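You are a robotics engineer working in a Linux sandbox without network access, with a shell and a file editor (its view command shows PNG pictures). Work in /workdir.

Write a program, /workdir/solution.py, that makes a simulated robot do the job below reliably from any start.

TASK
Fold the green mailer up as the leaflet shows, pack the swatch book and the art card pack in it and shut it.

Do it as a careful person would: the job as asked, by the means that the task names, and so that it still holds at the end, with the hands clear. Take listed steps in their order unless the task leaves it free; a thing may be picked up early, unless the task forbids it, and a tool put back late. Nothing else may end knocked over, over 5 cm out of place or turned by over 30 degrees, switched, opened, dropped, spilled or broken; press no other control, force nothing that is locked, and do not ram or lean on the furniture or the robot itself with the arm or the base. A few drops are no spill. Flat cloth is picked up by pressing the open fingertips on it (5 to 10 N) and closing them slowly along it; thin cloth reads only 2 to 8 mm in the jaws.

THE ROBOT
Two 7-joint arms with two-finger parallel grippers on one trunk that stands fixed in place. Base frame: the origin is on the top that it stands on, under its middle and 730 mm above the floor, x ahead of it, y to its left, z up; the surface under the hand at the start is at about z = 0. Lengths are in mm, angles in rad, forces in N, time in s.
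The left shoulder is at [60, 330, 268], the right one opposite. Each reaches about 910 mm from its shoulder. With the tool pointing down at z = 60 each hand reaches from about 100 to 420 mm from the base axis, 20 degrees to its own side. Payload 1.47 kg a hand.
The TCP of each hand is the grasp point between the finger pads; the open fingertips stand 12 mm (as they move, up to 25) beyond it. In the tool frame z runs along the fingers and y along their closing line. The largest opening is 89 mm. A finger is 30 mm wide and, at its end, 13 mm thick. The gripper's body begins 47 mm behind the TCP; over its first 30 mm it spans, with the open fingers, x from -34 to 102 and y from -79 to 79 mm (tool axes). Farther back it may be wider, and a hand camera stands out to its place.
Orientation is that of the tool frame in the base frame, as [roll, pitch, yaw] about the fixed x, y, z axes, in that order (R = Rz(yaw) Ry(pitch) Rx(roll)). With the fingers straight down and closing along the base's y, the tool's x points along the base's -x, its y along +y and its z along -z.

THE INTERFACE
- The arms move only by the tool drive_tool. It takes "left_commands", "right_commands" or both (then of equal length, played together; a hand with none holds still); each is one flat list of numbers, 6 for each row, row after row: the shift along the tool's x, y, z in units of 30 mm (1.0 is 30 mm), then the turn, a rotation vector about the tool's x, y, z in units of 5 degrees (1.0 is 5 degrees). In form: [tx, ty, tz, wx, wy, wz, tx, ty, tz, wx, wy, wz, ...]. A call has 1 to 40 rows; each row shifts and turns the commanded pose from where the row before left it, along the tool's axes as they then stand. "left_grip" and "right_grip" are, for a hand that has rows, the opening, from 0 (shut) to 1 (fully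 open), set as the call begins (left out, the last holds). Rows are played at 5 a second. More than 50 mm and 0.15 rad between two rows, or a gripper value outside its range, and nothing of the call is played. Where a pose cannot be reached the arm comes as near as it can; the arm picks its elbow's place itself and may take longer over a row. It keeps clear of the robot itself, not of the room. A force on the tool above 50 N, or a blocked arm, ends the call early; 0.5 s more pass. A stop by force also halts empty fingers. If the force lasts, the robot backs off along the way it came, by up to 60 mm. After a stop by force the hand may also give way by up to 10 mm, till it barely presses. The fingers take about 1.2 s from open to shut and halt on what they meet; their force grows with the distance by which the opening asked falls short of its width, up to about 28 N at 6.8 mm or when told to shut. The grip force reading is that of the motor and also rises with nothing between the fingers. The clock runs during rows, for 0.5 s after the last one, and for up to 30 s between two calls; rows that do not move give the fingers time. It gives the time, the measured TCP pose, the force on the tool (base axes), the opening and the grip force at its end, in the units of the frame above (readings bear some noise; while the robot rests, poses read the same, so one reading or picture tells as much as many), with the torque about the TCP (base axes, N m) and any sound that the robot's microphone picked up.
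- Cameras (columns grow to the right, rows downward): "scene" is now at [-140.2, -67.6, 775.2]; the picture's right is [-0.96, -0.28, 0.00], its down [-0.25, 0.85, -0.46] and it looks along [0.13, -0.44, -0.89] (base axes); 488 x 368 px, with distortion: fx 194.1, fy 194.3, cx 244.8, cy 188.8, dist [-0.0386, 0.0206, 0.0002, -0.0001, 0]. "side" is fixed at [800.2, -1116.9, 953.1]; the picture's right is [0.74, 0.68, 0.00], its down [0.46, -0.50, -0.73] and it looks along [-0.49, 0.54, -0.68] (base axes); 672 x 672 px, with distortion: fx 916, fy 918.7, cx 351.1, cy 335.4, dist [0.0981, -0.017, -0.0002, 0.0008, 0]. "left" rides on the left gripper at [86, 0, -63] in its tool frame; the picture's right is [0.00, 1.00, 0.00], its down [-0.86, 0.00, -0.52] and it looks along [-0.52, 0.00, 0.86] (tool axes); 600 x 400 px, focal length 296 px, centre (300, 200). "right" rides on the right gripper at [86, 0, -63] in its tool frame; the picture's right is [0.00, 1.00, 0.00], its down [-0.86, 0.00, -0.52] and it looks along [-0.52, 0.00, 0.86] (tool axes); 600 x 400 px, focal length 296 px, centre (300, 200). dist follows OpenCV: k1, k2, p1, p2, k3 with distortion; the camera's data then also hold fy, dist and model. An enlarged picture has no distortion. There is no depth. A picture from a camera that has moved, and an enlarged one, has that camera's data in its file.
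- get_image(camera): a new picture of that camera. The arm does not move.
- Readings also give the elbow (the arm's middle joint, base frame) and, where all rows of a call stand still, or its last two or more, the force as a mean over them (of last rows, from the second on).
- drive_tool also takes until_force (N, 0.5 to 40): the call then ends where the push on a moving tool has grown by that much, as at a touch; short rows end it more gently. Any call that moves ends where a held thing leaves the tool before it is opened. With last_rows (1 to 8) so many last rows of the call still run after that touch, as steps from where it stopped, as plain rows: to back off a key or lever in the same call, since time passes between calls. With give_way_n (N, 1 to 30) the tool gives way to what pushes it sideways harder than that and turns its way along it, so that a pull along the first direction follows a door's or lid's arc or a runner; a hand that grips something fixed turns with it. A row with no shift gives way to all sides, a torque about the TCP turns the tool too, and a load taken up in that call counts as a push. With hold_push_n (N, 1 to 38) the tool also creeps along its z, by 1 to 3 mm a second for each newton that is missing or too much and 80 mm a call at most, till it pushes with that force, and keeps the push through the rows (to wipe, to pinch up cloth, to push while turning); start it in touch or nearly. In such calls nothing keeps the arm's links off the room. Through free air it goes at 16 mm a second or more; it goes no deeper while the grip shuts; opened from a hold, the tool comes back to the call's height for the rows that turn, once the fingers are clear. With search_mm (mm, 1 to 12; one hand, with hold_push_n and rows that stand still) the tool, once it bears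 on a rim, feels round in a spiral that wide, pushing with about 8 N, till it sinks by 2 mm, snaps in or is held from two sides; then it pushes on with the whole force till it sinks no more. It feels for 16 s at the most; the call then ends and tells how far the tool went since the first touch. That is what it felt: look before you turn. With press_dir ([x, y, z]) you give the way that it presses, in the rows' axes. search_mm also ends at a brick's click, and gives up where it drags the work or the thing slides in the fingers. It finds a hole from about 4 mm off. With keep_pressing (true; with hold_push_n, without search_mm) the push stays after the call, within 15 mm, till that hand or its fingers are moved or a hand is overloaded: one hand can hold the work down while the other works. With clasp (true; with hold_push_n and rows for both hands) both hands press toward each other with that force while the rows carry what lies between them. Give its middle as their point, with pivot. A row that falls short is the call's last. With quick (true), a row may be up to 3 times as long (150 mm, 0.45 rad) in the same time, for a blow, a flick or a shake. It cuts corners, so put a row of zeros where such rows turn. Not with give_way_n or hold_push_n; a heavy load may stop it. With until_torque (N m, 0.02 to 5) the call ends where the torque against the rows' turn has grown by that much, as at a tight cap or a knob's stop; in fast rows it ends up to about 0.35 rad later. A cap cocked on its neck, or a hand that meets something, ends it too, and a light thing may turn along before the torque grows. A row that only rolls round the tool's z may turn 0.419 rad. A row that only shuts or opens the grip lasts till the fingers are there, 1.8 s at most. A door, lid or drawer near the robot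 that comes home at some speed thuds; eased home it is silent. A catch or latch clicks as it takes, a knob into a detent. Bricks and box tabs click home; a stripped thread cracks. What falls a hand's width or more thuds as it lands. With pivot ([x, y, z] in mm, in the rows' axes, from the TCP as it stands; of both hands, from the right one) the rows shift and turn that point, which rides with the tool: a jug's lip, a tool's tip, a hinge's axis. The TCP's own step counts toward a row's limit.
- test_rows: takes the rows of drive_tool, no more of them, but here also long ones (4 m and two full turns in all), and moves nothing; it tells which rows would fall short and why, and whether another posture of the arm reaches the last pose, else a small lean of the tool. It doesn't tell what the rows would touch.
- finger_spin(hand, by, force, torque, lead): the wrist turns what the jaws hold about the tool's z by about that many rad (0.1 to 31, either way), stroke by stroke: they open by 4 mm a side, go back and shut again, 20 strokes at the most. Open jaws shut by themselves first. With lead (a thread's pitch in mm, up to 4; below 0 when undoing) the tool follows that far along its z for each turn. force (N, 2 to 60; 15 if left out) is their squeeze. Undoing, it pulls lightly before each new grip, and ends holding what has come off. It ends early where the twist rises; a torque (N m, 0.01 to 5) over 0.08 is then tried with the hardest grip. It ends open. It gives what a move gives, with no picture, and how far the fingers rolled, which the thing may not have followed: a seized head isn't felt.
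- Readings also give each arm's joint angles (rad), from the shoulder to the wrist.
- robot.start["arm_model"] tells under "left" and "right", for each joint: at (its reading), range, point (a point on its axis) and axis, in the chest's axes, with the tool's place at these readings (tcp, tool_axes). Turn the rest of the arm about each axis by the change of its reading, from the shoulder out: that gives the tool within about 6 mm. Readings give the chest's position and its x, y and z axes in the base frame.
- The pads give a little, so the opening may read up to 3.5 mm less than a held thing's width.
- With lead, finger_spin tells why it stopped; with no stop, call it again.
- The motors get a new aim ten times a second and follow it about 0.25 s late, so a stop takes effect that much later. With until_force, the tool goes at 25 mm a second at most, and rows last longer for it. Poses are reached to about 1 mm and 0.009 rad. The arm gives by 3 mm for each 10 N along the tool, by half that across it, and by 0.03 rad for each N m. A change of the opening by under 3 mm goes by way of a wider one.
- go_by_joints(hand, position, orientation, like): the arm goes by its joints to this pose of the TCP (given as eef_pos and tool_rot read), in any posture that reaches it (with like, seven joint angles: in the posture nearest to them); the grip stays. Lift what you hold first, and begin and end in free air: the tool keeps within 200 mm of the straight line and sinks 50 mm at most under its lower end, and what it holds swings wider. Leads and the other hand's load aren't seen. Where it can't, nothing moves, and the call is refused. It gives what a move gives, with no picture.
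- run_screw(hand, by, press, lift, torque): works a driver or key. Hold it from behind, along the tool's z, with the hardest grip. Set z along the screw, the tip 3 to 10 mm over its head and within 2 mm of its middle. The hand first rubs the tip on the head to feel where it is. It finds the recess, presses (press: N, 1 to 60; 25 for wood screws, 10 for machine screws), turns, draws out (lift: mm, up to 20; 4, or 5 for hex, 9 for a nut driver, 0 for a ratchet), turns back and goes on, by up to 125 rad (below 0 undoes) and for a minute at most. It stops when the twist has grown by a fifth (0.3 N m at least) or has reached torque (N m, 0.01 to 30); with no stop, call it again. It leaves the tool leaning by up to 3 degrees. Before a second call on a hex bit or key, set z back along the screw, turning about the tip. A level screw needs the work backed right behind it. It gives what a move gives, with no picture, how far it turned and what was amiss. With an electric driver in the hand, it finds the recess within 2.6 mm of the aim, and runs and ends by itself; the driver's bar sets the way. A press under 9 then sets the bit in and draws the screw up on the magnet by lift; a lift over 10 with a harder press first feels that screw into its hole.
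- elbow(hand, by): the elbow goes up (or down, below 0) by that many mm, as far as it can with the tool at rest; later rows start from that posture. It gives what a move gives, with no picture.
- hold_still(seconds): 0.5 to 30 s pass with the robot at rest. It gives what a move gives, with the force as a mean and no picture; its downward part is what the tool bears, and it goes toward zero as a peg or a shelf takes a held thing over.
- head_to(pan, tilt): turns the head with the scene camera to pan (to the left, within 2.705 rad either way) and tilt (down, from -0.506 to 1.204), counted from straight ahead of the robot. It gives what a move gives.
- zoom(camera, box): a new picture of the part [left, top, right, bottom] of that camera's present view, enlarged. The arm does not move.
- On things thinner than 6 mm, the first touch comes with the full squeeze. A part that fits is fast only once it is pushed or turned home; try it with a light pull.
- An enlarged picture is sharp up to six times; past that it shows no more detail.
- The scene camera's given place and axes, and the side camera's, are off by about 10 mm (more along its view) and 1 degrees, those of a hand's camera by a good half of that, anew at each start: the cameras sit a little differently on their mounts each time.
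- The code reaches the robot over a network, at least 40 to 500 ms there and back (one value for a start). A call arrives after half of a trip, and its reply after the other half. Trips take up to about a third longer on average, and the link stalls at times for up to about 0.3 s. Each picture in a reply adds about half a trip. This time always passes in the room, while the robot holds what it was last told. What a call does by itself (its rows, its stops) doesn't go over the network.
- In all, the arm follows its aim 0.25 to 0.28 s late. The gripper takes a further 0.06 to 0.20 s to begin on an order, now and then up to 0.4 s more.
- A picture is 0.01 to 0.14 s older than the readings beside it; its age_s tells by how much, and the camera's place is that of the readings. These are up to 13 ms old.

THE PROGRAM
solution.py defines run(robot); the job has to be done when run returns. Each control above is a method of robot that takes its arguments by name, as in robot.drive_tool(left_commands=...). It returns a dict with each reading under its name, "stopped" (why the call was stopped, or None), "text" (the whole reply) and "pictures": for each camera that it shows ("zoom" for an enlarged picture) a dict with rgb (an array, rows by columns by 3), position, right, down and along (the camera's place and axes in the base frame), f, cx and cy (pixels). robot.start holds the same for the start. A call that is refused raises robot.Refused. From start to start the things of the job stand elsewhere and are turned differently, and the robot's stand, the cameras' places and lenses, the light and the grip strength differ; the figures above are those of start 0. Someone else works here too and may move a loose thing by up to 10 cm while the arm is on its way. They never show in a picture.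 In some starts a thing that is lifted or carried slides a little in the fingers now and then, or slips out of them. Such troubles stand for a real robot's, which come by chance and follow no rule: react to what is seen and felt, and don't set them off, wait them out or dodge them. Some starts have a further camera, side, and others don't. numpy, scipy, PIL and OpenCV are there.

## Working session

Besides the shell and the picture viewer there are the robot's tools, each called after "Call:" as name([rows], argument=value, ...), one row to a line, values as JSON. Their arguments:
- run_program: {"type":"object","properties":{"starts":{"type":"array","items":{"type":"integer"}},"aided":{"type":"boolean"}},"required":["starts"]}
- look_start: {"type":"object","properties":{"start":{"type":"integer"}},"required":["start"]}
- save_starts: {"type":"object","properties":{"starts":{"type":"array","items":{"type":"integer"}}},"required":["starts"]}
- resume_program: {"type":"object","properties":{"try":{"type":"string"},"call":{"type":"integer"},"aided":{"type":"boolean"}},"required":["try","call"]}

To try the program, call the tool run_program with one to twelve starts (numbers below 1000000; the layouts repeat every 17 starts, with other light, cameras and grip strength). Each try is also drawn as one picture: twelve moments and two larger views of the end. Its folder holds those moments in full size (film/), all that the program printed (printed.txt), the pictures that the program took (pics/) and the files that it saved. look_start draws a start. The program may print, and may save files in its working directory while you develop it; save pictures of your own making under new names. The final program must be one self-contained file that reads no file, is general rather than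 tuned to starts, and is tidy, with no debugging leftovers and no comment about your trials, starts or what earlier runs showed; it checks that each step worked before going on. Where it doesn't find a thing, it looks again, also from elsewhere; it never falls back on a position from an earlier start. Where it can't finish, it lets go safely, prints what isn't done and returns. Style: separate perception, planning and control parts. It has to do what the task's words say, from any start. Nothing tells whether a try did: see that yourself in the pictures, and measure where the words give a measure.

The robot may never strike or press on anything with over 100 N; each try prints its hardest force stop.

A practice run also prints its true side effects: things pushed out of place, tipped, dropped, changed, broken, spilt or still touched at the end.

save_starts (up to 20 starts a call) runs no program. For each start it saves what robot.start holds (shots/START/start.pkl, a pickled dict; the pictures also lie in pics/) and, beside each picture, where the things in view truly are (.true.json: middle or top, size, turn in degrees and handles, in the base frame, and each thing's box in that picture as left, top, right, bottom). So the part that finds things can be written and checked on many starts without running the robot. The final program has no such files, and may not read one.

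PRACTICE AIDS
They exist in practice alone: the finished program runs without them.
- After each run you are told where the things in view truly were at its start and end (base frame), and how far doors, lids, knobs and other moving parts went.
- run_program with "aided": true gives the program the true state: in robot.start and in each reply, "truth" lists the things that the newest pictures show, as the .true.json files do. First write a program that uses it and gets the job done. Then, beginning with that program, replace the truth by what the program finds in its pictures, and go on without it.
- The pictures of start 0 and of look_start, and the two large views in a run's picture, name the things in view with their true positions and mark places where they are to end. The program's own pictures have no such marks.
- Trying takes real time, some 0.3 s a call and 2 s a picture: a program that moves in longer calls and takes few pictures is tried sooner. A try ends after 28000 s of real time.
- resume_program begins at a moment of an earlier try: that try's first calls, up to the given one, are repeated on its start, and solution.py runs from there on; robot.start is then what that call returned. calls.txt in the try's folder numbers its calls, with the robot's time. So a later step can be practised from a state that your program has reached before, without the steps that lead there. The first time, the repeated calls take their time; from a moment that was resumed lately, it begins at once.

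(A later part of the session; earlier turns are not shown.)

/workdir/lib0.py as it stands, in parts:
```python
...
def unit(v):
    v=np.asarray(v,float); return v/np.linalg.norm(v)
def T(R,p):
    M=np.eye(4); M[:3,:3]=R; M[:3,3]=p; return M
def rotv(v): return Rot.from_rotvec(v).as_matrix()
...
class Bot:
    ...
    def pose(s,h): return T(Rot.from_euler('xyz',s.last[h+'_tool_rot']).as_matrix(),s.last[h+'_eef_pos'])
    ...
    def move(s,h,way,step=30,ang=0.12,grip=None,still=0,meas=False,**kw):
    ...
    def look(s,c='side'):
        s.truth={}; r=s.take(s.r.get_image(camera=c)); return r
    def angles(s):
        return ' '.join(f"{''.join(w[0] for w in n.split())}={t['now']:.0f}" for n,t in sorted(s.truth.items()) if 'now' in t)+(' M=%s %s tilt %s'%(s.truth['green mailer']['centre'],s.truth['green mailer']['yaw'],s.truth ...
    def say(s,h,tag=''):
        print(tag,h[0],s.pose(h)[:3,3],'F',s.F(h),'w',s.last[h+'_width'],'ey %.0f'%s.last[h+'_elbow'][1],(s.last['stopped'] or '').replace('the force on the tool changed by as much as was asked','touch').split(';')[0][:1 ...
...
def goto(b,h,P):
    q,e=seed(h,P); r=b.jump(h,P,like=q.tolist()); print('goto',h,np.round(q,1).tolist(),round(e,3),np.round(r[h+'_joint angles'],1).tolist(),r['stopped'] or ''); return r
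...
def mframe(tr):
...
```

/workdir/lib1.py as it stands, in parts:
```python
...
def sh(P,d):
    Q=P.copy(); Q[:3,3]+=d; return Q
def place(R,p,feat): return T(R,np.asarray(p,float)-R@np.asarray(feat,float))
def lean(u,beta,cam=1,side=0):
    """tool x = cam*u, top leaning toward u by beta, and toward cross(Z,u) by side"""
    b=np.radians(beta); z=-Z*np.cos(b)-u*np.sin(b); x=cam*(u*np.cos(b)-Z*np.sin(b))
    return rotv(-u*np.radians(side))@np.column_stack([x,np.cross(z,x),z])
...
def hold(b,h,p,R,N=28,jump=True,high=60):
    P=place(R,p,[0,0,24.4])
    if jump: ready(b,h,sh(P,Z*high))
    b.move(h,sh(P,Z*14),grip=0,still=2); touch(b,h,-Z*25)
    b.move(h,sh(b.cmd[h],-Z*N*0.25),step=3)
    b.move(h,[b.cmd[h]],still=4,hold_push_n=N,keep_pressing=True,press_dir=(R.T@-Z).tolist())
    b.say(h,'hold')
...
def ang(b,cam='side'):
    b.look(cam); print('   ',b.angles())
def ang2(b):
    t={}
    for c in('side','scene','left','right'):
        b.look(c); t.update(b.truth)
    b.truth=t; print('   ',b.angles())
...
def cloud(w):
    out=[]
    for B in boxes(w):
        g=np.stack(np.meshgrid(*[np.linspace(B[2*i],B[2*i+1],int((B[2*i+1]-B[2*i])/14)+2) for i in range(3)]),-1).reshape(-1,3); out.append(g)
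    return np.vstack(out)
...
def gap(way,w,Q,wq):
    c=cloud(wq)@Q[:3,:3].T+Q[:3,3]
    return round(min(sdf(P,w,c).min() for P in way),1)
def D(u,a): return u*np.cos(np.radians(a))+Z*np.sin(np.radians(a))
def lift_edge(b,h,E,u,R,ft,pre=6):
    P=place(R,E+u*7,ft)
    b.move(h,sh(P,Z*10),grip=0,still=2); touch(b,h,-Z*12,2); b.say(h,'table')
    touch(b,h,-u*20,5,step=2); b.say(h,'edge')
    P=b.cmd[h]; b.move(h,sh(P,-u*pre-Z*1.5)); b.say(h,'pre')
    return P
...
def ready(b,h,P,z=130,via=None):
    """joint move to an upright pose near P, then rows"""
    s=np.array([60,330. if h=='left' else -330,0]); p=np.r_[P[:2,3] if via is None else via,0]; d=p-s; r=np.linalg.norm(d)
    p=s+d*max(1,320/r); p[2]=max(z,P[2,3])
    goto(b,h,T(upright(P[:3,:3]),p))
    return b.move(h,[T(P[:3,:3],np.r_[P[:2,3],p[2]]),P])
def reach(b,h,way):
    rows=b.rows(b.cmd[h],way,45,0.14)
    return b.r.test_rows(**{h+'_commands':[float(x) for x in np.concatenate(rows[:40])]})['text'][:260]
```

Call:
resume_program(try="018_start6", call=15, aided=true)

```text
start 6: the program ran to its end; ended at 175 s after 117 calls; force stops 0; side effects: mailer is still touched; picture: runs/023_start6/film.png
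truly, at the start (base frame, mm): green mailer middle [265.0, -9.0, 2.0], turned 92.0 degrees; swatch book middle [246.0, -392.0, 9.0], turned 88.0 degrees; green mailer inside top [261.0, -9.0, 3.0], turned 92.0 degrees; art card pack middle [262.0, 266.0, 9.0], turned 38.0 degrees; green mailer right front ear middle [344.0, 104.0, 2.0], turned to -0.0 degrees (shut 90.0, open 0.0); green mailer front wall middle [349.0, -5.0, 2.0], turned to -0.0 degrees (shut 90.0, open 0.0); green mailer right outer wall middle [260.0, 110.0, 2.0], turned to -0.0 degrees (shut 90.0, open 0.0); green mailer right wall top middle [259.0, 144.0, 2.0], turned to 0.0 degrees (shut 90.0, open 0.0); green mailer right inner wall middle [257.0, 177.0, 2.0], turned to 0.0 degrees (shut 90.0, open 0.0); green mailer left front ear middle [353.0, -114.0, 2.0], turned to -0.0 degrees (shut 90.0, open 0.0); green mailer left inner wall middle [273.0, -195.0, 2.0], turned to 0.0 degrees (shut 90.0, open 0.0); green mailer right back ear middle [178.0, 96.0, 2.0], turned to 0.0 degrees (shut 90.0, open 0.0); green mailer left wall top middle [272.0, -161.0, 2.0], turned to 0.0 degrees (shut 90.0, open 0.0); green mailer back wall middle [181.0, -12.0, 2.0], turned to -0.0 degrees (shut 90.0, open 0.0); green mailer left outer wall middle [271.0, -128.0, 2.0], turned to -0.0 degrees (shut 90.0, open 0.0); green mailer left back ear middle [187.0, -121.0, 2.0], turned to 0.0 degrees (shut 90.0, open 0.0)
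truly, at the end (base frame, mm): green mailer middle [225.0, -23.0, 2.0], turned 93.0 degrees; swatch book middle [246.0, -392.0, 9.0], turned 88.0 degrees; green mailer inside top [221.0, -23.0, 3.0], turned 93.0 degrees; art card pack middle [262.0, 266.0, 9.0], turned 38.0 degrees; green mailer back wall middle [140.0, -27.0, 2.0], turned to 0.1 degrees (shut 90.0, open 0.0); green mailer left back ear middle [146.0, -135.0, 2.0], turned to 0.1 degrees (shut 90.0, open 0.0); green mailer left outer wall middle [230.0, -142.0, 2.0], turned to 0.1 degrees (shut 90.0, open 0.0); green mailer left wall top middle [232.0, -176.0, 2.0], turned to -0.0 degrees (shut 90.0, open 0.0); green mailer lid middle [57.0, -30.0, 2.0], turned to -0.1 degrees (shut 90.0, open 0.0); green mailer front wall middle [309.0, -19.0, 2.0], turned to -0.0 degrees (shut 90.0, open 0.0); green mailer left lid wing middle [61.0, -130.0, 2.0], turned to 0.0 degrees (shut 90.0, open 0.0); green mailer left front ear middle [313.0, -128.0, 2.0], turned to 0.0 degrees (shut 90.0, open 0.0); green mailer right back ear middle [137.0, 82.0, 2.0], turned to 0.2 degrees (shut 90.0, open 0.0); green mailer left inner wall middle [233.0, -209.0, 2.0], turned to -0.0 degrees (shut 90.0, open 0.0); green mailer right outer wall middle [219.0, 96.0, 2.0], turned to 0.0 degrees (shut 90.0, open 0.0); green mailer right lid wing middle [52.0, 69.0, 2.0], turned to 0.0 degrees (shut 90.0, open 0.0)
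truly, parts that move: green mailer right front ear turns from 90 (shut) to 0 (open) degrees: -0 at the start, -0 to -0 on the way, 0 at the end; green mailer front wall turns from 90 (shut) to 0 (open) degrees: -0 at the start, -0 to 14.9 on the way, -0 at the end; green mailer right outer wall turns from 90 (shut) to 0 (open) degrees: -0 at the start, -0 to -0 on the way, 0 at the end; green mailer right wall top turns from 90 (shut) to 0 (open) degrees: 0 at the start, 0 to 0 on the way, -0 at the end; green mailer right inner wall turns from 90 (shut) to 0 (open) degrees: 0 at the start, 0 to 0 on the way, -0 at the end; green mailer left front ear turns from 90 (shut) to 0 (open) degrees: -0 at the start, -0 to -0 on the way, 0 at the end; green mailer left inner wall turns from 90 (shut) to 0 (open) degrees: 0 at the start, 0 to 0 on the way, -0 at the end; green mailer right back ear turns from 90 (shut) to 0 (open) degrees: 0 at the start, 0 to 0.2 on the way, 0.2 at the end
goto right [0.7, -0.4, -0.4, 2.5, -0.2, 1.0, -2.8] 0.0 [0.6, -0.4, -0.4, 2.5, -0.2, 1.0, -2.8] 
    bw=0 fw=0 lbe=0 lfe=0 low=0 lwt=0 l=0 rbe=0 rfe=0 riw=-0 row=0 rwt=-0 M=[227.0, -16.0, 2.0] 93.0 tilt 0
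goto left [1.2, -0.1, 0.0, 2.4, 0.0, 0.8, -1.8] 0.0 [1.1, -0.1, 0.1, 2.4, 0.0, 0.8, -1.9] 
hold l [186.8 -55.8  30.7] F [-1.1 12.1 31.9] w 0.1 ey 218 
side gap 44.9
goto right [0.7, 0.0, 0.0, 2.3, -0.0, 0.8, -2.5] 0.0 [0.8, 0.0, -0.1, 2.3, 0.0, 0.8, -2.5] 
side 4 0 5 e [-0.1 -0.3  0.1] F [ 6.  -0.2  0. ] z0 0.2 F2 [ 7.3 -0.2 -1.3] dz 12.5 wall 10.2 0.0
side 4 1.5 5 e [-0.1  0.1 -0. ] F [ 6.4 -2.5  2.4] z0 0.1 F2 [ 6.5 -0.5 -1.5] dz 11.7 wall 9.6 0.0
side 7 1.5 5 e [-0.1  1.1  1.1] F [11.6 -1.9  0. ] z0 -0.1 F2 [11.5  0.3 -1.3] dz 13.7 wall 13.3 0.0
side 7 1.5 12 e [2.6 0.  0. ] F [ 3.9 -1.3  4.5] z0 0.1 F2 [ 7.   2.4 -1.7] dz 11.6 wall 10.1 0.0
side 7 1.5 2 e [-0.5 -0.8  1.2] F [11.3 -1.7 -0.3] z0 -0.2 F2 [12.4  0.7 -1. ] dz 13.6 wall 13.3 0.0
side 10 1.5 5 e [-0.8  0.5  0. ] F [13.9  0.  -0.1] z0 2.4 F2 [12.8 -0.7 -0.5] dz 14.1 wall 13.3 0.0
side 10 3 5 e [-1.6 -0.4 -0.1] F [16.1 -0.5  0. ] z0 1.2 F2 [13.3  0.  -0.9] dz 16.3 wall 15.4 0.0
pad gap 18.2
goto right [0.7, -0.2, 0.0, 2.5, 0.0, 0.8, -0.9] 0.0 [0.7, -0.2, 0.0, 2.5, 0.0, 0.8, -0.9] 
pad 4 0 5 e [-0.9  0.3  1.5] F [ 5.5 -1.1 -0.6] z0 0.7 F2 [ 7.6  1.4 -0.7] dz 12.3 wall 11.6 88.7
pad 4 1.5 5 e [-4.   0.3  2.7] F [ 1.6 -1.4  5.4] z0 -0.2 F2 [ 0.3 -0.1  0.6] dz 10.2 wall -0.0 88.9
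pad 7 1.5 5 e [-0.6 -1.1  0.5] F [ 7.8 -2.3  4.1] z0 -0.2 F2 [10.9 -0.3 -0.2] dz 12.4 wall 12.0 88.9
pad 7 1.5 12 e [-1.  -0.3  0.6] F [10.5 -2.2 -0.6] z0 0.0 F2 [11.5  0.5 -1.4] dz 13.2 wall 12.8 89.3
pad 7 1.5 2 e [-1.2  0.1  1.2] F [11.2 -4.9 -0.5] z0 -0.2 F2 [12.7 -2.2 -0.1] dz 12.9 wall 13.7 89.3
pad 10 1.5 5 e [-1.  -0.1  0.4] F [16.  -1.4 -0.5] z0 1.8 F2 [15.2 -3.1  0.4] dz 14.7 wall 14.9 89.3
pad 10 3 5 e [-2.   0.4  0.6] F [15.7 -1.6  0.6] z0 0.4 F2 [14.5 -0.9  0.2] dz 14.4 wall 14.6 89.3
```

```bash
cd /workdir
cat lib0.py lib1.py > L.py; cat > s1.py <<'E'
exec(open('/workdir/L.py').read())
import itertools
M=T(rotv([0,0,np.pi/2]),[235,-20,0]); W=lambda x,y,z=0:(M@[x,y,z,1])[:3]
u=-M[:3,1]; ex=M[:3,0]; ft=[16,0,24.4]
way=[]
for a in (0,30,50,70,90,120,150,165):
    k=np.clip((a-40)/50,0,1); H=W(-22-40*k,-54)
    r=np.interp(a,[55,90],[60,38])
    way.append(place(lean(u,0,-1,side=-12*k),H+r*D(u,a),ft))
print(way[-1][:3,2])
res=[]
for xm,(d,be),sp in itertools.product((0,20),itertools.product((0,20,40,60),(22,30)),(0,45,90,135,180,225,270,315)):
    dd=rotv([0,0,-np.radians(d)])@-u
    R=lean(dd,be)@rotv([0,0,np.radians(sp)])
    Q=place(R,W(xm,28,3),[0,0,24.4]); c=cloud(0)@R.T+Q[:3,3]; wr=Q[:3,3]-247*R[:,2]
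    low=c[cloud(0)[:,2]<-30][:,2].min()
    mast=np.min(np.where(c[:,2]<100,np.linalg.norm(np.maximum(np.abs(c[:,:2]-[20,0])-[55,35],0),axis=1),np.linalg.norm(c[:,:2]-np.c_[-(c[:,2]-90)*.2,0*c[:,2]],axis=1)-22))
    res.append((min(gap(way,0,Q,0),mast),xm,d,be,sp,round(low),round(mast),round(np.hypot(wr[0]-60,wr[1]-330))))
for r in sorted(res,reverse=True)[:16]: print(r)
E
python3 s1.py
```

```text
[ 0.   0.2 -1. ]
(np.float64(22.9), 20, 40, 22, 0, 35, 32, 274)
(np.float64(20.4), 20, 60, 22, 0, 35, 27, 260)
(np.float64(19.5), 0, 40, 30, 0, 16, 20, 266)
(np.float64(18.465052651474366), 20, 40, 30, 0, 16, 18, 247)
(np.float64(17.712523131017235), 20, 60, 30, 0, 16, 18, 227)
(np.float64(17.712523131017235), 0, 60, 30, 0, 16, 18, 246)
(np.float64(14.6), 20, 40, 30, 135, 30, 26, 247)
(np.float64(13.0), 20, 0, 22, 45, 41, 16, 333)
(np.float64(12.9), 20, 60, 30, 45, 24, 23, 227)
(np.float64(10.912967971937533), 20, 40, 22, 45, 41, 11, 274)
(np.float64(10.4), 0, 40, 22, 0, 35, 21, 293)
(np.float64(9.2), 20, 60, 30, 225, 30, 23, 227)
(np.float64(7.2), 0, 60, 22, 0, 35, 27, 279)
(np.float64(7.1427098908100675), 20, 20, 22, 45, 41, 7, 300)
(np.float64(7.1427098908100675), 0, 20, 22, 45, 41, 7, 319)
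(np.float64(6.682143762158514), 20, 0, 30, 45, 24, 7, 330)
```

```bash
cd /workdir && python3 - <<'E'
s=open('/workdir/lib1.py').read()
s=s.replace("    b.move(h,sh(b.cmd[h],-Z*N*0.25),step=3)\n","""    o=unit(np.r_[(np.array([60,330. if h=='left' else -330])-p[:2]),0])
    b.move(h,sh(b.cmd[h],-Z*N*0.27+o*N*0.15),step=4); b.say(h,'h1')
    F=b.F(h); b.move(h,sh(b.cmd[h],np.r_[F[:2]*0.4,(F[2]-N)*0.25]),step=4)
""")
s=s.replace("b.move(h,sh(P,-u*pre-Z*1.5))","b.move(h,sh(P,-u*pre-Z*0.3*pre))")
open('/workdir/lib1.py','w').write(s)
E
cat > exp.py <<'E'
def run(robot):
    b=Bot(robot)
    goto(b,'right',T(lean(X,0,-1),[400,-250,200]))
    ang2(b); M=mframe(b.truth); W=lambda x,y,z=0:(M@[x,y,z,1])[:3]
    u=-M[:3,1]; ex=M[:3,0]
    hold(b,'left',W(14,28,3),lean(rotv([0,0,-0.7])@-u,24),32); Q=b.pose('left')
    h='right'; R=lean(u,0,-1); ft=[16,0,24.4]
    ready(b,h,place(R,W(-22,-140,70),ft))
    P=lift_edge(b,h,W(-22,-114),u,R,ft,10)
    H0=(P@np.r_[ft,1])[:3]-60*u; print('H err',H0-W(-22,-54))
    def pt(a):
        k=np.clip((a-45)/45,0,1); H=H0-ex*40*k
        r=np.interp(a,[50,90],[60,38]); pre=np.interp(a,[35,70],[10,0])
        return place(lean(u,0,-1,side=-12*k),H+(r-pre)*D(u,a)+k*(1.5*D(u,a-90)+1.5*Z)-Z*np.interp(a,[0,35,50],[3,3,0]),ft)
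    way=[pt(a) for a in range(7,92,7)]
    print('gap',gap(way,0,Q,0))
    b.move(h,way,step=12); b.say(h,'90'); ang(b)
    for top in (150,162,172):
        way=[pt(a) for a in np.linspace(90,top,8)]
        print('gap',gap(way,0,Q,0))
        b.move(h,way,step=10); b.say(h,top); ang(b)
        b.move(h,way[::-1]+[sh(way[0],u*20)],step=15); ang(b)
    b.move(h,sh(b.cmd[h],Z*60)); b.say('left')
E
cat lib0.py lib1.py exp.py > solution.py
```

```text
(no output)
```

Call:
resume_program(try="018_start6", call=15, aided=true)

```text
start 6: the program ran to its end; ended at 74 s after 33 calls; force stops 0; side effects: mailer is still touched; picture: runs/024_start6/film.png
truly, at the start (base frame, mm): green mailer middle [265.0, -9.0, 2.0], turned 92.0 degrees; swatch book middle [246.0, -392.0, 9.0], turned 88.0 degrees; green mailer inside top [261.0, -9.0, 3.0], turned 92.0 degrees; art card pack middle [262.0, 266.0, 9.0], turned 38.0 degrees; green mailer right front ear middle [344.0, 104.0, 2.0], turned to -0.0 degrees (shut 90.0, open 0.0); green mailer front wall middle [349.0, -5.0, 2.0], turned to -0.0 degrees (shut 90.0, open 0.0); green mailer right outer wall middle [260.0, 110.0, 2.0], turned to -0.0 degrees (shut 90.0, open 0.0); green mailer right wall top middle [259.0, 144.0, 2.0], turned to 0.0 degrees (shut 90.0, open 0.0); green mailer right inner wall middle [257.0, 177.0, 2.0], turned to 0.0 degrees (shut 90.0, open 0.0); green mailer left front ear middle [353.0, -114.0, 2.0], turned to -0.0 degrees (shut 90.0, open 0.0); green mailer left inner wall middle [273.0, -195.0, 2.0], turned to 0.0 degrees (shut 90.0, open 0.0); green mailer right back ear middle [178.0, 96.0, 2.0], turned to 0.0 degrees (shut 90.0, open 0.0); green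 mailer left wall top middle [272.0, -161.0, 2.0], turned to 0.0 degrees (shut 90.0, open 0.0); green mailer back wall middle [181.0, -12.0, 2.0], turned to -0.0 degrees (shut 90.0, open 0.0); green mailer left outer wall middle [271.0, -128.0, 2.0], turned to -0.0 degrees (shut 90.0, open 0.0); green mailer left back ear middle [187.0, -121.0, 2.0], turned to 0.0 degrees (shut 90.0, open 0.0)
truly, at the end (base frame, mm): green mailer middle [225.0, -17.0, 2.0], turned 92.0 degrees; swatch book middle [246.0, -392.0, 9.0], turned 88.0 degrees; green mailer inside top [221.0, -17.0, 3.0], turned 92.0 degrees; art card pack middle [262.0, 266.0, 9.0], turned 38.0 degrees; green mailer back wall middle [140.0, -20.0, 2.0], turned to 0.2 degrees (shut 90.0, open 0.0); green mailer right back ear middle [139.0, 89.0, 2.0], turned to 0.2 degrees (shut 90.0, open 0.0); green mailer right outer wall middle [221.0, 102.0, 2.0], turned to 0.0 degrees (shut 90.0, open 0.0); green mailer front wall middle [308.0, -15.0, 10.0], turned to 16.8 degrees (shut 90.0, open 0.0); green mailer left front ear middle [310.0, -123.0, 10.0], turned to 0.0 degrees (shut 90.0, open 0.0); green mailer lid middle [57.0, -22.0, 2.0], turned to -0.1 degrees (shut 90.0, open 0.0); green mailer right wall top middle [220.0, 136.0, 2.0], turned to -0.0 degrees (shut 90.0, open 0.0); green mailer left back ear middle [145.0, -128.0, 2.0], turned to 0.0 degrees (shut 90.0, open 0.0); green mailer left outer wall middle [228.0, -136.0, 2.0], turned to 0.2 degrees (shut 90.0, open 0.0); green mailer right front ear middle [303.0, 94.0, 10.0], turned to 0.0 degrees (shut 90.0, open 0.0); green mailer right lid wing middle [54.0, 77.0, 2.0], turned to 0.0 degrees (shut 90.0, open 0.0); green mailer right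 inner wall middle [219.0, 169.0, 2.0], turned to -0.0 degrees (shut 90.0, open 0.0)
truly, parts that move: green mailer right front ear turns from 90 (shut) to 0 (open) degrees: -0 at the start, -0 to -0 on the way, 0 at the end; green mailer front wall turns from 90 (shut) to 0 (open) degrees: -0 at the start, -0 to 16.8 on the way, 16.8 at the end; green mailer right outer wall turns from 90 (shut) to 0 (open) degrees: -0 at the start, -0 to -0 on the way, 0 at the end; green mailer right wall top turns from 90 (shut) to 0 (open) degrees: 0 at the start, 0 to 0 on the way, -0 at the end; green mailer right inner wall turns from 90 (shut) to 0 (open) degrees: 0 at the start, 0 to 0 on the way, -0 at the end; green mailer left front ear turns from 90 (shut) to 0 (open) degrees: -0 at the start, -0 to -0 on the way, 0 at the end; green mailer left inner wall turns from 90 (shut) to 0 (open) degrees: 0 at the start, 0 to 0 on the way, -0 at the end; green mailer right back ear turns from 90 (shut) to 0 (open) degrees: 0 at the start, 0 to 0.2 on the way, 0.2 at the end
goto right [0.7, -0.4, -0.4, 2.5, -0.2, 1.0, -2.8] 0.0 [0.7, -0.4, -0.4, 2.5, -0.2, 1.0, -2.8] 
    bw=0 fw=0 lbe=0 lfe=0 low=0 lwt=0 l=0 rbe=0 rfe=0 riw=-0 row=0 rwt=-0 M=[227.0, -16.0, 2.0] 93.0 tilt 0
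goto left [1.2, -0.2, -0.0, 2.6, -0.0, 0.8, -2.6] 0.0 [1.2, -0.2, -0.0, 2.6, -0.0, 0.8, -2.6] 
h1 l [190.    2.4  30.6] F [-2.   3.3 27.9] w 0.1 ey 286 
hold l [190.    2.5  30.6] F [-0.5  1.3 29.8] w 0.1 ey 286 
goto right [0.7, 0.0, -0.0, 2.3, 0.0, 0.8, -2.4] 0.0 [0.9, 0.0, -0.1, 2.3, 0.0, 0.8, -2.4] 
table r [365.2 -31.   24.4] F [ 0.9  0.3 -0.2] w 0.1 ey -239 stopped in row 4 (right hand): touch
edge r [357.5 -31.3  24.3] F [ 1.3 -0.1  1.5] w 0.1 ey -241 stopped in row 7 (right hand): touch
pre r [357.1 -31.6  24.6] F [14.4 -2.8  6. ] w 0.1 ey -240 
H err [-0.3  0.4 -0.2]
gap 16.2
90 r [301.8 -79.1  62.2] F [-0.7  1.  -0.3] w 0.1 ey -322 
    bw=0 fw=17 lbe=0 lfe=0 liw=0 low=0 lwt=0 l=-0 rbe=0 rfe=0 row=0 rwt=-0 M=[225.0, -17.0, 2.0] 92.0 tilt 0
gap 29.3
150 r [268.5 -81.1  45.2] F [-0.5  0.5  0.6] w 0.1 ey -325 
    bw=0 fw=17 lbe=0 lfe=0 liw=0 low=0 lwt=0 l=-0 rbe=0 rfe=0 row=0 rwt=-0 M=[225.0, -17.0, 2.0] 92.0 tilt 0
    bw=0 fw=17 lbe=0 lfe=0 low=0 lwt=0 l=-0 rbe=0 rfe=0 rlw=0 row=0 rwt=-0 M=[225.0, -17.0, 2.0] 92.0 tilt 0
gap 26.9
162 r [265.8 -82.3  38.3] F [0.2 0.3 0.3] w 0.1 ey -314 
    bw=0 fw=17 lbe=0 lfe=0 liw=-0 low=0 lwt=0 l=-0 rbe=0 rfe=0 row=0 rwt=-0 M=[225.0, -17.0, 2.0] 92.0 tilt 0
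    bw=0 fw=17 lbe=0 lfe=0 low=0 lwt=0 l=-0 rbe=0 rfe=0 rlw=0 row=0 rwt=-0 M=[225.0, -17.0, 2.0] 92.0 tilt 0
gap 24.5
172 r [263.3 -81.1  31.5] F [-0.8 -0.4  0.3] w 0.1 ey -310 
    bw=0 fw=17 lbe=0 lfe=0 liw=-0 low=0 lwt=0 l=-0 rbe=0 rfe=0 row=0 rwt=-0 M=[225.0, -17.0, 2.0] 92.0 tilt 0
    bw=0 fw=17 lbe=0 lfe=0 low=0 lwt=0 l=-0 rbe=0 rfe=0 rlw=0 row=0 rwt=-0 M=[225.0, -17.0, 2.0] 92.0 tilt 0
 l [188.9   2.3  30.8] F [-3.   2.1 33.9] w 0.1 ey 281
```

```bash
cd /workdir
grep -n . runs/024_start6/calls.txt | sed -n 28,36p | tr '\n' ';'
cat > exp.py <<'E'
def run(robot):
    b=Bot(robot)
    goto(b,'right',T(lean(X,0,-1),[400,-250,200]))
    ang2(b); M=mframe(b.truth); W=lambda x,y,z=0:(M@[x,y,z,1])[:3]
    u=-M[:3,1]; ex=M[:3,0]
    hold(b,'left',W(14,28,3),lean(rotv([0,0,-0.7])@-u,24),32); Q=b.pose('left')
    h='right'; R=lean(u,0,-1); ft=[16,0,24.4]
    ready(b,h,place(R,W(-22,-140,70),ft))
    P=lift_edge(b,h,W(-22,-114),u,R,ft,10)
    H0=(P@np.r_[ft,1])[:3]-60*u; print('H err',H0-W(-22,-54))
    b.move(h,[place(R,H0+50*D(u,a)+Z*np.interp(a,[0,35],[-3,0]),ft) for a in (9,18,27,35)],step=12); b.say(h,'35'); ang(b)
    H=H0-ex*22; at=lambda x,z,k=0: place(lean(u,0,-1,side=-12*k),H+u*x+Z*z-ex*18*k,ft)
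    b.move(h,[sh(b.cmd[h],u*18),at(68,25),at(66,3)]); ang(b)
    way=[at(59,3),at(56,12),at(52,20),at(46,28),at(38,34),at(20,38,.5),at(1.5,38,1)]
    print('gap',gap(way,0,Q,0))
    b.move(h,way,step=12,still=3); b.say(h,'90'); ang(b)
    def pt(a):
        p=38*D(X,a)+1.5*D(X,a-90)+1.5*Z; return at(p[0],p[2],1)
    for top in (150,162,172):
        way=[pt(a) for a in np.linspace(90,top,8)]
        b.move(h,way,step=10); b.say(h,top); ang(b)
        b.move(h,way[::-1]+[sh(way[0],u*20)],step=15); ang(b)
    b.move(h,sh(b.cmd[h],Z*60)); b.say('left')
E
cat lib0.py lib1.py exp.py > solution.py
```

```text
28:28 42.1 s go_by_joints;29:29 43.5 s drive_tool;30:30 45.8 s drive_tool;31:31 47.6 s drive_tool;32:32 49.8 s drive_tool;33:33 50.7 s drive_tool;34:34 54.1 s drive_tool;35:35 54.3 s get_image;36:36 56.9 s drive_tool;
```

Call:
resume_program(try="018_start6", call=15, aided=true)

```text
start 6: the program ran to its end; ended at 79 s after 37 calls; force stops 0; side effects: mailer is still touched; picture: runs/025_start6/film.png
truly, at the start (base frame, mm): green mailer middle [265.0, -9.0, 2.0], turned 92.0 degrees; swatch book middle [246.0, -392.0, 9.0], turned 88.0 degrees; green mailer inside top [261.0, -9.0, 3.0], turned 92.0 degrees; art card pack middle [262.0, 266.0, 9.0], turned 38.0 degrees; green mailer right front ear middle [344.0, 104.0, 2.0], turned to -0.0 degrees (shut 90.0, open 0.0); green mailer front wall middle [349.0, -5.0, 2.0], turned to -0.0 degrees (shut 90.0, open 0.0); green mailer right outer wall middle [260.0, 110.0, 2.0], turned to -0.0 degrees (shut 90.0, open 0.0); green mailer right wall top middle [259.0, 144.0, 2.0], turned to 0.0 degrees (shut 90.0, open 0.0); green mailer right inner wall middle [257.0, 177.0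, 2.0], turned to 0.0 degrees (shut 90.0, open 0.0); green mailer left front ear middle [353.0, -114.0, 2.0], turned to -0.0 degrees (shut 90.0, open 0.0); green mailer left inner wall middle [273.0, -195.0, 2.0], turned to 0.0 degrees (shut 90.0, open 0.0); green mailer right back ear middle [178.0, 96.0, 2.0], turned to 0.0 degrees (shut 90.0, open 0.0); green mailer left wall top middle [272.0, -161.0, 2.0], turned to 0.0 degrees (shut 90.0, open 0.0); green mailer back wall middle [181.0, -12.0, 2.0], turned to -0.0 degrees (shut 90.0, open 0.0); green mailer left outer wall middle [271.0, -128.0, 2.0], turned to -0.0 degrees (shut 90.0, open 0.0); green mailer left back ear middle [187.0, -121.0, 2.0], turned to 0.0 degrees (shut 90.0, open 0.0)
truly, at the end (base frame, mm): green mailer middle [225.0, -17.0, 2.0], turned 92.0 degrees; swatch book middle [246.0, -392.0, 9.0], turned 88.0 degrees; green mailer inside top [221.0, -17.0, 3.0], turned 92.0 degrees; art card pack middle [262.0, 266.0, 9.0], turned 38.0 degrees; green mailer back wall middle [141.0, -20.0, 2.0], turned to 0.1 degrees (shut 90.0, open 0.0); green mailer front wall middle [283.0, -15.0, 32.0], turned to 83.5 degrees (shut 90.0, open 0.0); green mailer right back ear middle [138.0, 89.0, 2.0], turned to 0.3 degrees (shut 90.0, open 0.0); green mailer left front ear middle [293.0, -122.0, 30.0], turned to -17.3 degrees (shut 90.0, open 0.0); green mailer right outer wall middle [221.0, 102.0, 2.0], turned to 0.1 degrees (shut 90.0, open 0.0); green mailer right front ear middle [286.0, 93.0, 30.0], turned to -17.3 degrees (shut 90.0, open 0.0); green mailer lid middle [58.0, -22.0, 2.0], turned to -0.1 degrees (shut 90.0, open 0.0); green mailer left back ear middle [146.0, -128.0, 2.0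], turned to 0.0 degrees (shut 90.0, open 0.0); green mailer right wall top middle [220.0, 136.0, 2.0], turned to -0.0 degrees (shut 90.0, open 0.0); green mailer left outer wall middle [229.0, -136.0, 2.0], turned to 0.1 degrees (shut 90.0, open 0.0); green mailer right lid wing middle [54.0, 77.0, 2.0], turned to 0.0 degrees (shut 90.0, open 0.0); green mailer right inner wall middle [219.0, 169.0, 2.0], turned to -0.0 degrees (shut 90.0, open 0.0)
truly, parts that move: green mailer right front ear turns from 90 (shut) to 0 (open) degrees: -0 at the start, -28.5 to -0 on the way, -17.3 at the end; green mailer front wall turns from 90 (shut) to 0 (open) degrees: -0 at the start, -0 to 147.9 on the way, 83.5 at the end; green mailer right outer wall turns from 90 (shut) to 0 (open) degrees: -0 at the start, -0 to 0.1 on the way, 0.1 at the end; green mailer right wall top turns from 90 (shut) to 0 (open) degrees: 0 at the start, 0 to 0 on the way, -0 at the end; green mailer right inner wall turns from 90 (shut) to 0 (open) degrees: 0 at the start, 0 to 0 on the way, -0 at the end; green mailer left front ear turns from 90 (shut) to 0 (open) degrees: -0 at the start, -28.5 to -0 on the way, -17.3 at the end; green mailer left inner wall turns from 90 (shut) to 0 (open) degrees: 0 at the start, 0 to 0 on the way, -0 at the end; green mailer right back ear turns from 90 (shut) to 0 (open) degrees: 0 at the start, 0 to 0.3 on the way, 0.3 at the end
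goto right [0.7, -0.4, -0.4, 2.5, -0.2, 1.0, -2.8] 0.0 [0.6, -0.4, -0.4, 2.5, -0.2, 1.0, -2.8] 
    bw=0 fw=0 lbe=0 lfe=0 low=0 lwt=0 l=0 rbe=0 rfe=0 riw=-0 row=0 rwt=-0 M=[227.0, -16.0, 2.0] 93.0 tilt 0
goto left [1.2, -0.2, -0.0, 2.6, -0.0, 0.8, -2.6] 0.0 [1.2, -0.2, -0.0, 2.6, -0.0, 0.8, -2.6] 
h1 l [190.5   1.9  30.7] F [ 0.2  2.7 28. ] w 0.1 ey 282 
hold l [190.5   2.   30.7] F [ 0.3  1.5 30.6] w 0.1 ey 282 
goto right [0.7, 0.0, -0.0, 2.3, 0.0, 0.8, -2.4] 0.0 [0.8, 0.0, -0.1, 2.3, 0.0, 0.8, -2.4] 
table r [364.9 -31.2  24.3] F [ 0.  -0.8 -0.3] w 0.0 ey -244 stopped in row 4 (right hand): touch
edge r [357.5 -31.1  24.6] F [1.4 0.4 0.6] w 0.0 ey -246 stopped in row 6 (right hand): touch
pre r [357.  -31.3  24.8] F [13.9 -2.8  1.8] w 0.0 ey -246 
H err [-0.3  0.6  0.1]
35 r [347.2 -33.2  56.5] F [13.8 -2.4  4.3] w 0.0 ey -270 
    bw=0 fw=32 lbe=0 lfe=0 low=0 l=-0 rbe=0 rfe=0 riw=-0 rlw=0 row=0 rwt=-0 M=[225.0, -16.0, 2.0] 92.0 tilt 0
    bw=0 fw=11 lbe=0 lfe=0 low=0 l=-0 rbe=0 rfe=0 riw=-0 rlw=0 row=0 rwt=-0 M=[225.0, -16.0, 2.0] 92.0 tilt 0
gap 29.6
90 r [304.1 -79.   62.6] F [2.7 1.2 0.4] w 0.0 ey -318 
    bw=0 fw=84 lbe=0 lfe=0 liw=0 low=0 lwt=0 l=-0 rbe=0 rfe=0 row=0 rwt=-0 M=[225.0, -17.0, 2.0] 92.0 tilt 0
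150 r [271.7 -80.7  50.2] F [ 4.4 -2.4 10.4] w 0.0 ey -322 
    bw=0 fw=138 lbe=0 lfe=-5 liw=-0 low=0 lwt=0 l=-0 rbe=0 rfe=-5 row=0 rwt=-0 M=[225.0, -17.0, 2.0] 92.0 tilt 0
    bw=0 fw=72 lbe=0 lfe=-1 low=0 lwt=0 l=-0 rbe=0 rfe=-1 rlw=0 row=0 rwt=-0 M=[225.0, -17.0, 2.0] 92.0 tilt 0
162 r [270.9 -79.3  47. ] F [ 5.1 -3.6 18.2] w 0.0 ey -321 
    bw=0 fw=143 lbe=0 lfe=-16 liw=-0 low=0 lwt=0 l=-0 rbe=0 rfe=-16 row=0 rwt=-0 M=[225.0, -17.0, 2.0] 92.0 tilt 0
    bw=0 fw=79 lbe=0 lfe=-6 low=0 lwt=0 l=-0 rbe=0 rfe=-6 rlw=0 row=0 rwt=-0 M=[225.0, -17.0, 2.0] 92.0 tilt 0
172 r [269.9 -78.6  44.3] F [ 5.1 -4.5 29.4] w 0.0 ey -314 
    bw=0 fw=148 lbe=0 lfe=-28 liw=-0 low=0 lwt=0 l=-0 rbe=0 rfe=-28 row=0 rwt=-0 M=[225.0, -17.0, 2.0] 92.0 tilt 0
    bw=0 fw=84 lbe=0 lfe=-17 low=0 lwt=0 l=-0 rbe=0 rfe=-17 rlw=0 row=0 rwt=-0 M=[225.0, -17.0, 2.0] 92.0 tilt 0
 l [189.4   2.   30.9] F [-4.2  1.9 30.9] w 0.1 ey 282
```

```bash
cd /workdir
sed -n 38,52p runs/025_start6/calls.txt | tr '\n' ';'
cat >> lib1.py <<'E'
def getM(b,quiet=False):
    t={}
    for c in('side','scene','left','right'):
        b.look(c); t.update(b.truth)
    b.truth=t
    if not quiet: print('   ',b.angles())
    M=mframe(t); return M,(lambda x,y,z=0:(M@[x,y,z,1])[:3])
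HOME={'left':[330,230,200],'right':[330,-230,200]}
def home(b,h):
    P=b.pose(h); b.move(h,sh(P,Z*max(10,150-P[2,3])),meas=True); goto(b,h,T(lean(X,0,-1) if 0 else lean(Y,0,1 if h=='left' else -1),HOME[h]))
def carry(b,h,goal,yaw=90,xm=-40):
    M,W=getM(b,True); s=1 if h=='left' else -1
    R=lean(M[:3,0]*s,0); P=place(R,W(xm,-58,28),[0,0,24.4])
    ready(b,h,sh(P,Z*60)); b.move(h,b.cmd[h],grip=0.55,still=3); b.move(h,P); b.move(h,P,grip=0,still=5); b.say(h,'grip')
    G=T(rotv([0,0,np.radians(yaw)]),np.r_[goal,0]); Q=G@place(lean(X*s,0),[xm,-54,28],[0,0,24.4])
    b.move(h,Q,step=15); b.move(h,Q,grip=0.55,still=5); b.move(h,sh(Q,Z*70)); 
E
cat > exp.py <<'E'
def run(robot):
    b=Bot(robot)
    b.move('right',sh(b.pose('right'),Z*60+X*40)); home(b,'left')
    carry(b,'right',[292,-132])
    M,W=getM(b); u=M[:3,1]; ex=M[:3,0]
    hold(b,'right',W(-50,10,3),lean(unit(-ex-u),15),20); Q=b.pose('right')
    h='left'
    for cam in(-1,1):
        R=lean(u,0,cam); ft=[-16*cam,0,24.4]
        goto(b,h,T(R,[200,-20,200]))
        print(cam,reach(b,h,[place(R,W(0,200,150),ft),place(R,W(0,282,100),ft),place(R,W(0,282,0),ft),place(R,W(0,274,0),ft),place(R,W(0,250,90),ft),place(R,W(0,54,200),ft)]))
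E
cat lib0.py lib1.py exp.py > solution.py
```

```text
38 58.9 s drive_tool;39 59.2 s get_image;40 61.7 s drive_tool;41 61.9 s get_image;42 64.9 s drive_tool;43 65.1 s get_image;44 67.8 s drive_tool;45 68.0 s get_image;46 70.9 s drive_tool;47 71.1 s get_image;48 73.8 s drive_tool;49 74.1 s get_image;50 77.0 s drive_tool;51 77.3 s get_image;52 78.6 s drive_tool;
```

Call:
resume_program(try="025_start6", call=43, aided=true)

```text
start 6: the program crashed; ended at 107 s after 27 calls; force stops 0; side effects: mailer is still touched; picture: runs/026_start6/film.png
truly, at the start (base frame, mm): green mailer middle [265.0, -9.0, 2.0], turned 92.0 degrees; swatch book middle [246.0, -392.0, 9.0], turned 88.0 degrees; green mailer inside top [261.0, -9.0, 3.0], turned 92.0 degrees; art card pack middle [262.0, 266.0, 9.0], turned 38.0 degrees; green mailer right front ear middle [344.0, 104.0, 2.0], turned to -0.0 degrees (shut 90.0, open 0.0); green mailer front wall middle [349.0, -5.0, 2.0], turned to -0.0 degrees (shut 90.0, open 0.0); green mailer right outer wall middle [260.0, 110.0, 2.0], turned to -0.0 degrees (shut 90.0, open 0.0); green mailer right wall top middle [259.0, 144.0, 2.0], turned to 0.0 degrees (shut 90.0, open 0.0); green mailer right inner wall middle [257.0, 177.0, 2.0], turned to 0.0 degrees (shut 90.0, open 0.0); green mailer left front ear middle [353.0, -114.0, 2.0], turned to -0.0 degrees (shut 90.0, open 0.0); green mailer left inner wall middle [273.0, -195.0, 2.0], turned to 0.0 degrees (shut 90.0, open 0.0); green mailer right back ear middle [178.0, 96.0, 2.0], turned to 0.0 degrees (shut 90.0, open 0.0); green mailer left wall top middle [272.0, -161.0, 2.0], turned to 0.0 degrees (shut 90.0, open 0.0); green mailer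 back wall middle [181.0, -12.0, 2.0], turned to -0.0 degrees (shut 90.0, open 0.0); green mailer left outer wall middle [271.0, -128.0, 2.0], turned to -0.0 degrees (shut 90.0, open 0.0); green mailer left back ear middle [187.0, -121.0, 2.0], turned to 0.0 degrees (shut 90.0, open 0.0)
truly, at the end (base frame, mm): green mailer middle [226.0, -16.0, 2.0], turned 92.0 degrees; swatch book middle [246.0, -392.0, 9.0], turned 88.0 degrees; green mailer inside top [222.0, -17.0, 3.0], turned 92.0 degrees; art card pack middle [262.0, 266.0, 9.0], turned 38.0 degrees; green mailer left outer wall middle [230.0, -135.0, 2.0], turned to 0.2 degrees (shut 90.0, open 0.0); green mailer left back ear middle [146.0, -128.0, 2.0], turned to 0.0 degrees (shut 90.0, open 0.0); green mailer back wall middle [141.0, -19.0, 2.0], turned to 0.0 degrees (shut 90.0, open 0.0); green mailer left wall top middle [231.0, -169.0, 2.0], turned to 0.0 degrees (shut 90.0, open 0.0); green mailer left front ear middle [312.0, -122.0, 6.0], turned to 0.0 degrees (shut 90.0, open 0.0); green mailer front wall middle [309.0, -13.0, 6.0], turned to 9.1 degrees (shut 90.0, open 0.0); green mailer left inner wall middle [232.0, -202.0, 2.0], turned to -0.0 degrees (shut 90.0, open 0.0); green mailer left lid wing middle [61.0, -122.0, 2.0], turned to 0.1 degrees (shut 90.0, open 0.0); green mailer lid middle [58.0, -22.0, 2.0], turned to -0.0 degrees (shut 90.0, open 0.0); green mailer right outer wall middle [221.0, 102.0, 2.0], turned to 0.1 degrees (shut 90.0, open 0.0); green mailer right back ear middle [139.0, 89.0, 2.0], turned to 0.2 degrees (shut 90.0, open 0.0); green mailer right front ear middle [304.0, 95.0, 6.0], turned to 0.0 degrees (shut 90.0, open 0.0)
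truly, parts that move: green mailer right front ear turns from 90 (shut) to 0 (open) degrees: -0 at the start, -0 to -0 on the way, 0 at the end; green mailer front wall turns from 90 (shut) to 0 (open) degrees: -0 at the start, -0 to 29.5 on the way, 9.1 at the end; green mailer right outer wall turns from 90 (shut) to 0 (open) degrees: -0 at the start, -0 to 0.1 on the way, 0.1 at the end; green mailer right wall top turns from 90 (shut) to 0 (open) degrees: 0 at the start, 0 to 0 on the way, -0 at the end; green mailer right inner wall turns from 90 (shut) to 0 (open) degrees: 0 at the start, 0 to 0 on the way, -0 at the end; green mailer left front ear turns from 90 (shut) to 0 (open) degrees: -0 at the start, -0 to -0 on the way, 0 at the end; green mailer left inner wall turns from 90 (shut) to 0 (open) degrees: 0 at the start, 0 to 0 on the way, -0 at the end; green mailer right back ear turns from 90 (shut) to 0 (open) degrees: 0 at the start, 0 to 0.2 on the way, 0.2 at the end
goto left [0.4, -0.6, -0.0, 2.7, -0.0, 1.1, 1.9] 0.0 [0.3, -0.6, 0.0, 2.7, 0.0, 1.1, 1.9] 
goto right [0.9, -0.2, -0.0, 2.6, -0.0, 0.8, 2.4] 0.0 [0.8, -0.2, 0.1, 2.6, 0.0, 0.8, 2.4] 
grip r [283.4 -52.5  53.3] F [-0.1 -0.5  0.4] w 0.0 ey -296 
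    bw=0 fw=9 lbe=0 lfe=0 liw=-0 low=0 lwt=0 rbe=0 rfe=0 riw=-0 row=0 rwt=-0 M=[226.0, -16.0, 2.0] 92.0 tilt 0
goto right [1.0, -0.4, -0.0, 2.7, -0.0, 0.8, 1.8] 0.0 [1.0, -0.4, 0.1, 2.7, 0.0, 0.8, 1.7] 
h1 r [221.9 -70.7  30. ] F [-0.3 -1.  15.6] w 0.0 ey -308 
hold r [221.8 -70.7  29.7] F [-3.7 -0.9 20.4] w 0.0 ey -309 
Traceback (most recent call last):
  File "solution.py", line 210, in run
    goto(b,h,T(R,[200,-20,200]))
    ~~~~^^^^^^^^^^^^^^^^^^^^^^^^
  File "solution.py", line 93, in goto
    q,e=seed(h,P); r=b.jump(h,P,like=q.tolist()); print('goto',h,np.round(q,1).tolist(),round(e,3),np.round(r[h+'_joint angles'],1).tolist(),r['stopped'] or ''); return r
                     ~~~~~~^^^^^^^^^^^^^^^^^^^^^
  File "solution.py", line 44, in jump
    r=s.take(s.r.go_by_joints(hand=h,position=P[:3,3].tolist(),orientation=Rot.from_matrix(P[:3,:3]).as_euler('xyz').tolist(),**kw)); s.cmd[h]=P.copy(); return r
             ~~~~~~~~~~~~~~~~^^^^^^^^^^^^^^^^^^^^^^^^^^^^^^^^^^^^^^^^^^^^^^^^^^^^^^^^^^^^^^^^^^^^^^^^^^^^^^^^^^^^^^^^^^^^^^^^^^^^^^
Refused: it found no way there; nothing moved
```

```bash
cd /workdir
cat > lib2.py <<'E'
def front(b,top=150):
    M,W=getM(b)
    u=-M[:3,1]; ex=M[:3,0]
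    hold(b,'left',W(14,28,3),lean(rotv([0,0,-0.7])@-u,24),32)
    h='right'; R=lean(u,0,-1); ft=[16,0,24.4]
    ready(b,h,place(R,W(-22,-140,70),ft))
    P=lift_edge(b,h,W(-22,-114),u,R,ft,10)
    H0=(P@np.r_[ft,1])[:3]-60*u
    b.move(h,[place(R,H0+50*D(u,a)+Z*np.interp(a,[0,38],[-3,0]),ft) for a in (9,18,28,38)],step=12)
    H=H0-ex*22; at=lambda x,z,k=0: place(lean(u,0,-1,side=-12*k),H+u*x+Z*z-ex*18*k,ft)
    b.move(h,[sh(b.cmd[h],u*18),at(68,25),at(66,2)]); ang(b)
    def pt(a):
        p=38*D(X,a)+1.5*D(X,a-90)+1.5*Z; return at(p[0],p[2],1)
    way=[pt(a) for a in np.linspace(90,top,6)]
    b.move(h,[at(54,2),at(52,12),at(49,20),at(44,28),at(37,34),at(20,38,.5)]+way,step=12); b.say(h,'top'); ang(b)
    b.move(h,way[::-1]+[sh(way[0],u*25),sh(way[0],u*25+Z*60)],step=20); ang(b)
    home(b,'left')
E
cat > exp.py <<'E'
def run(robot):
    b=Bot(robot)
    goto(b,'right',T(lean(X,0,-1),[400,-250,200]))
    front(b)
    carry(b,'right',[292,-132])
    M,W=getM(b); u=M[:3,1]; ex=M[:3,0]
    hold(b,'right',W(-50,10,3),lean(unit(-ex-u),15),20); Q=b.pose('right')
    h='left'
    for cam in(-1,1):
        R=lean(u,0,cam); ft=[-16*cam,0,24.4]
        goto(b,h,T(R,[250,60,200]))
        print(cam,reach(b,h,[place(R,W(60,180,170),ft),place(R,W(0,200,150),ft),place(R,W(0,282,100),ft),place(R,W(0,282,0),ft),place(R,W(0,274,0),ft),place(R,W(0,250,90),ft),place(R,W(0,54,200),ft)]))
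E
cat lib0.py lib1.py lib2.py exp.py > solution.py
```

```text
(no output)
```

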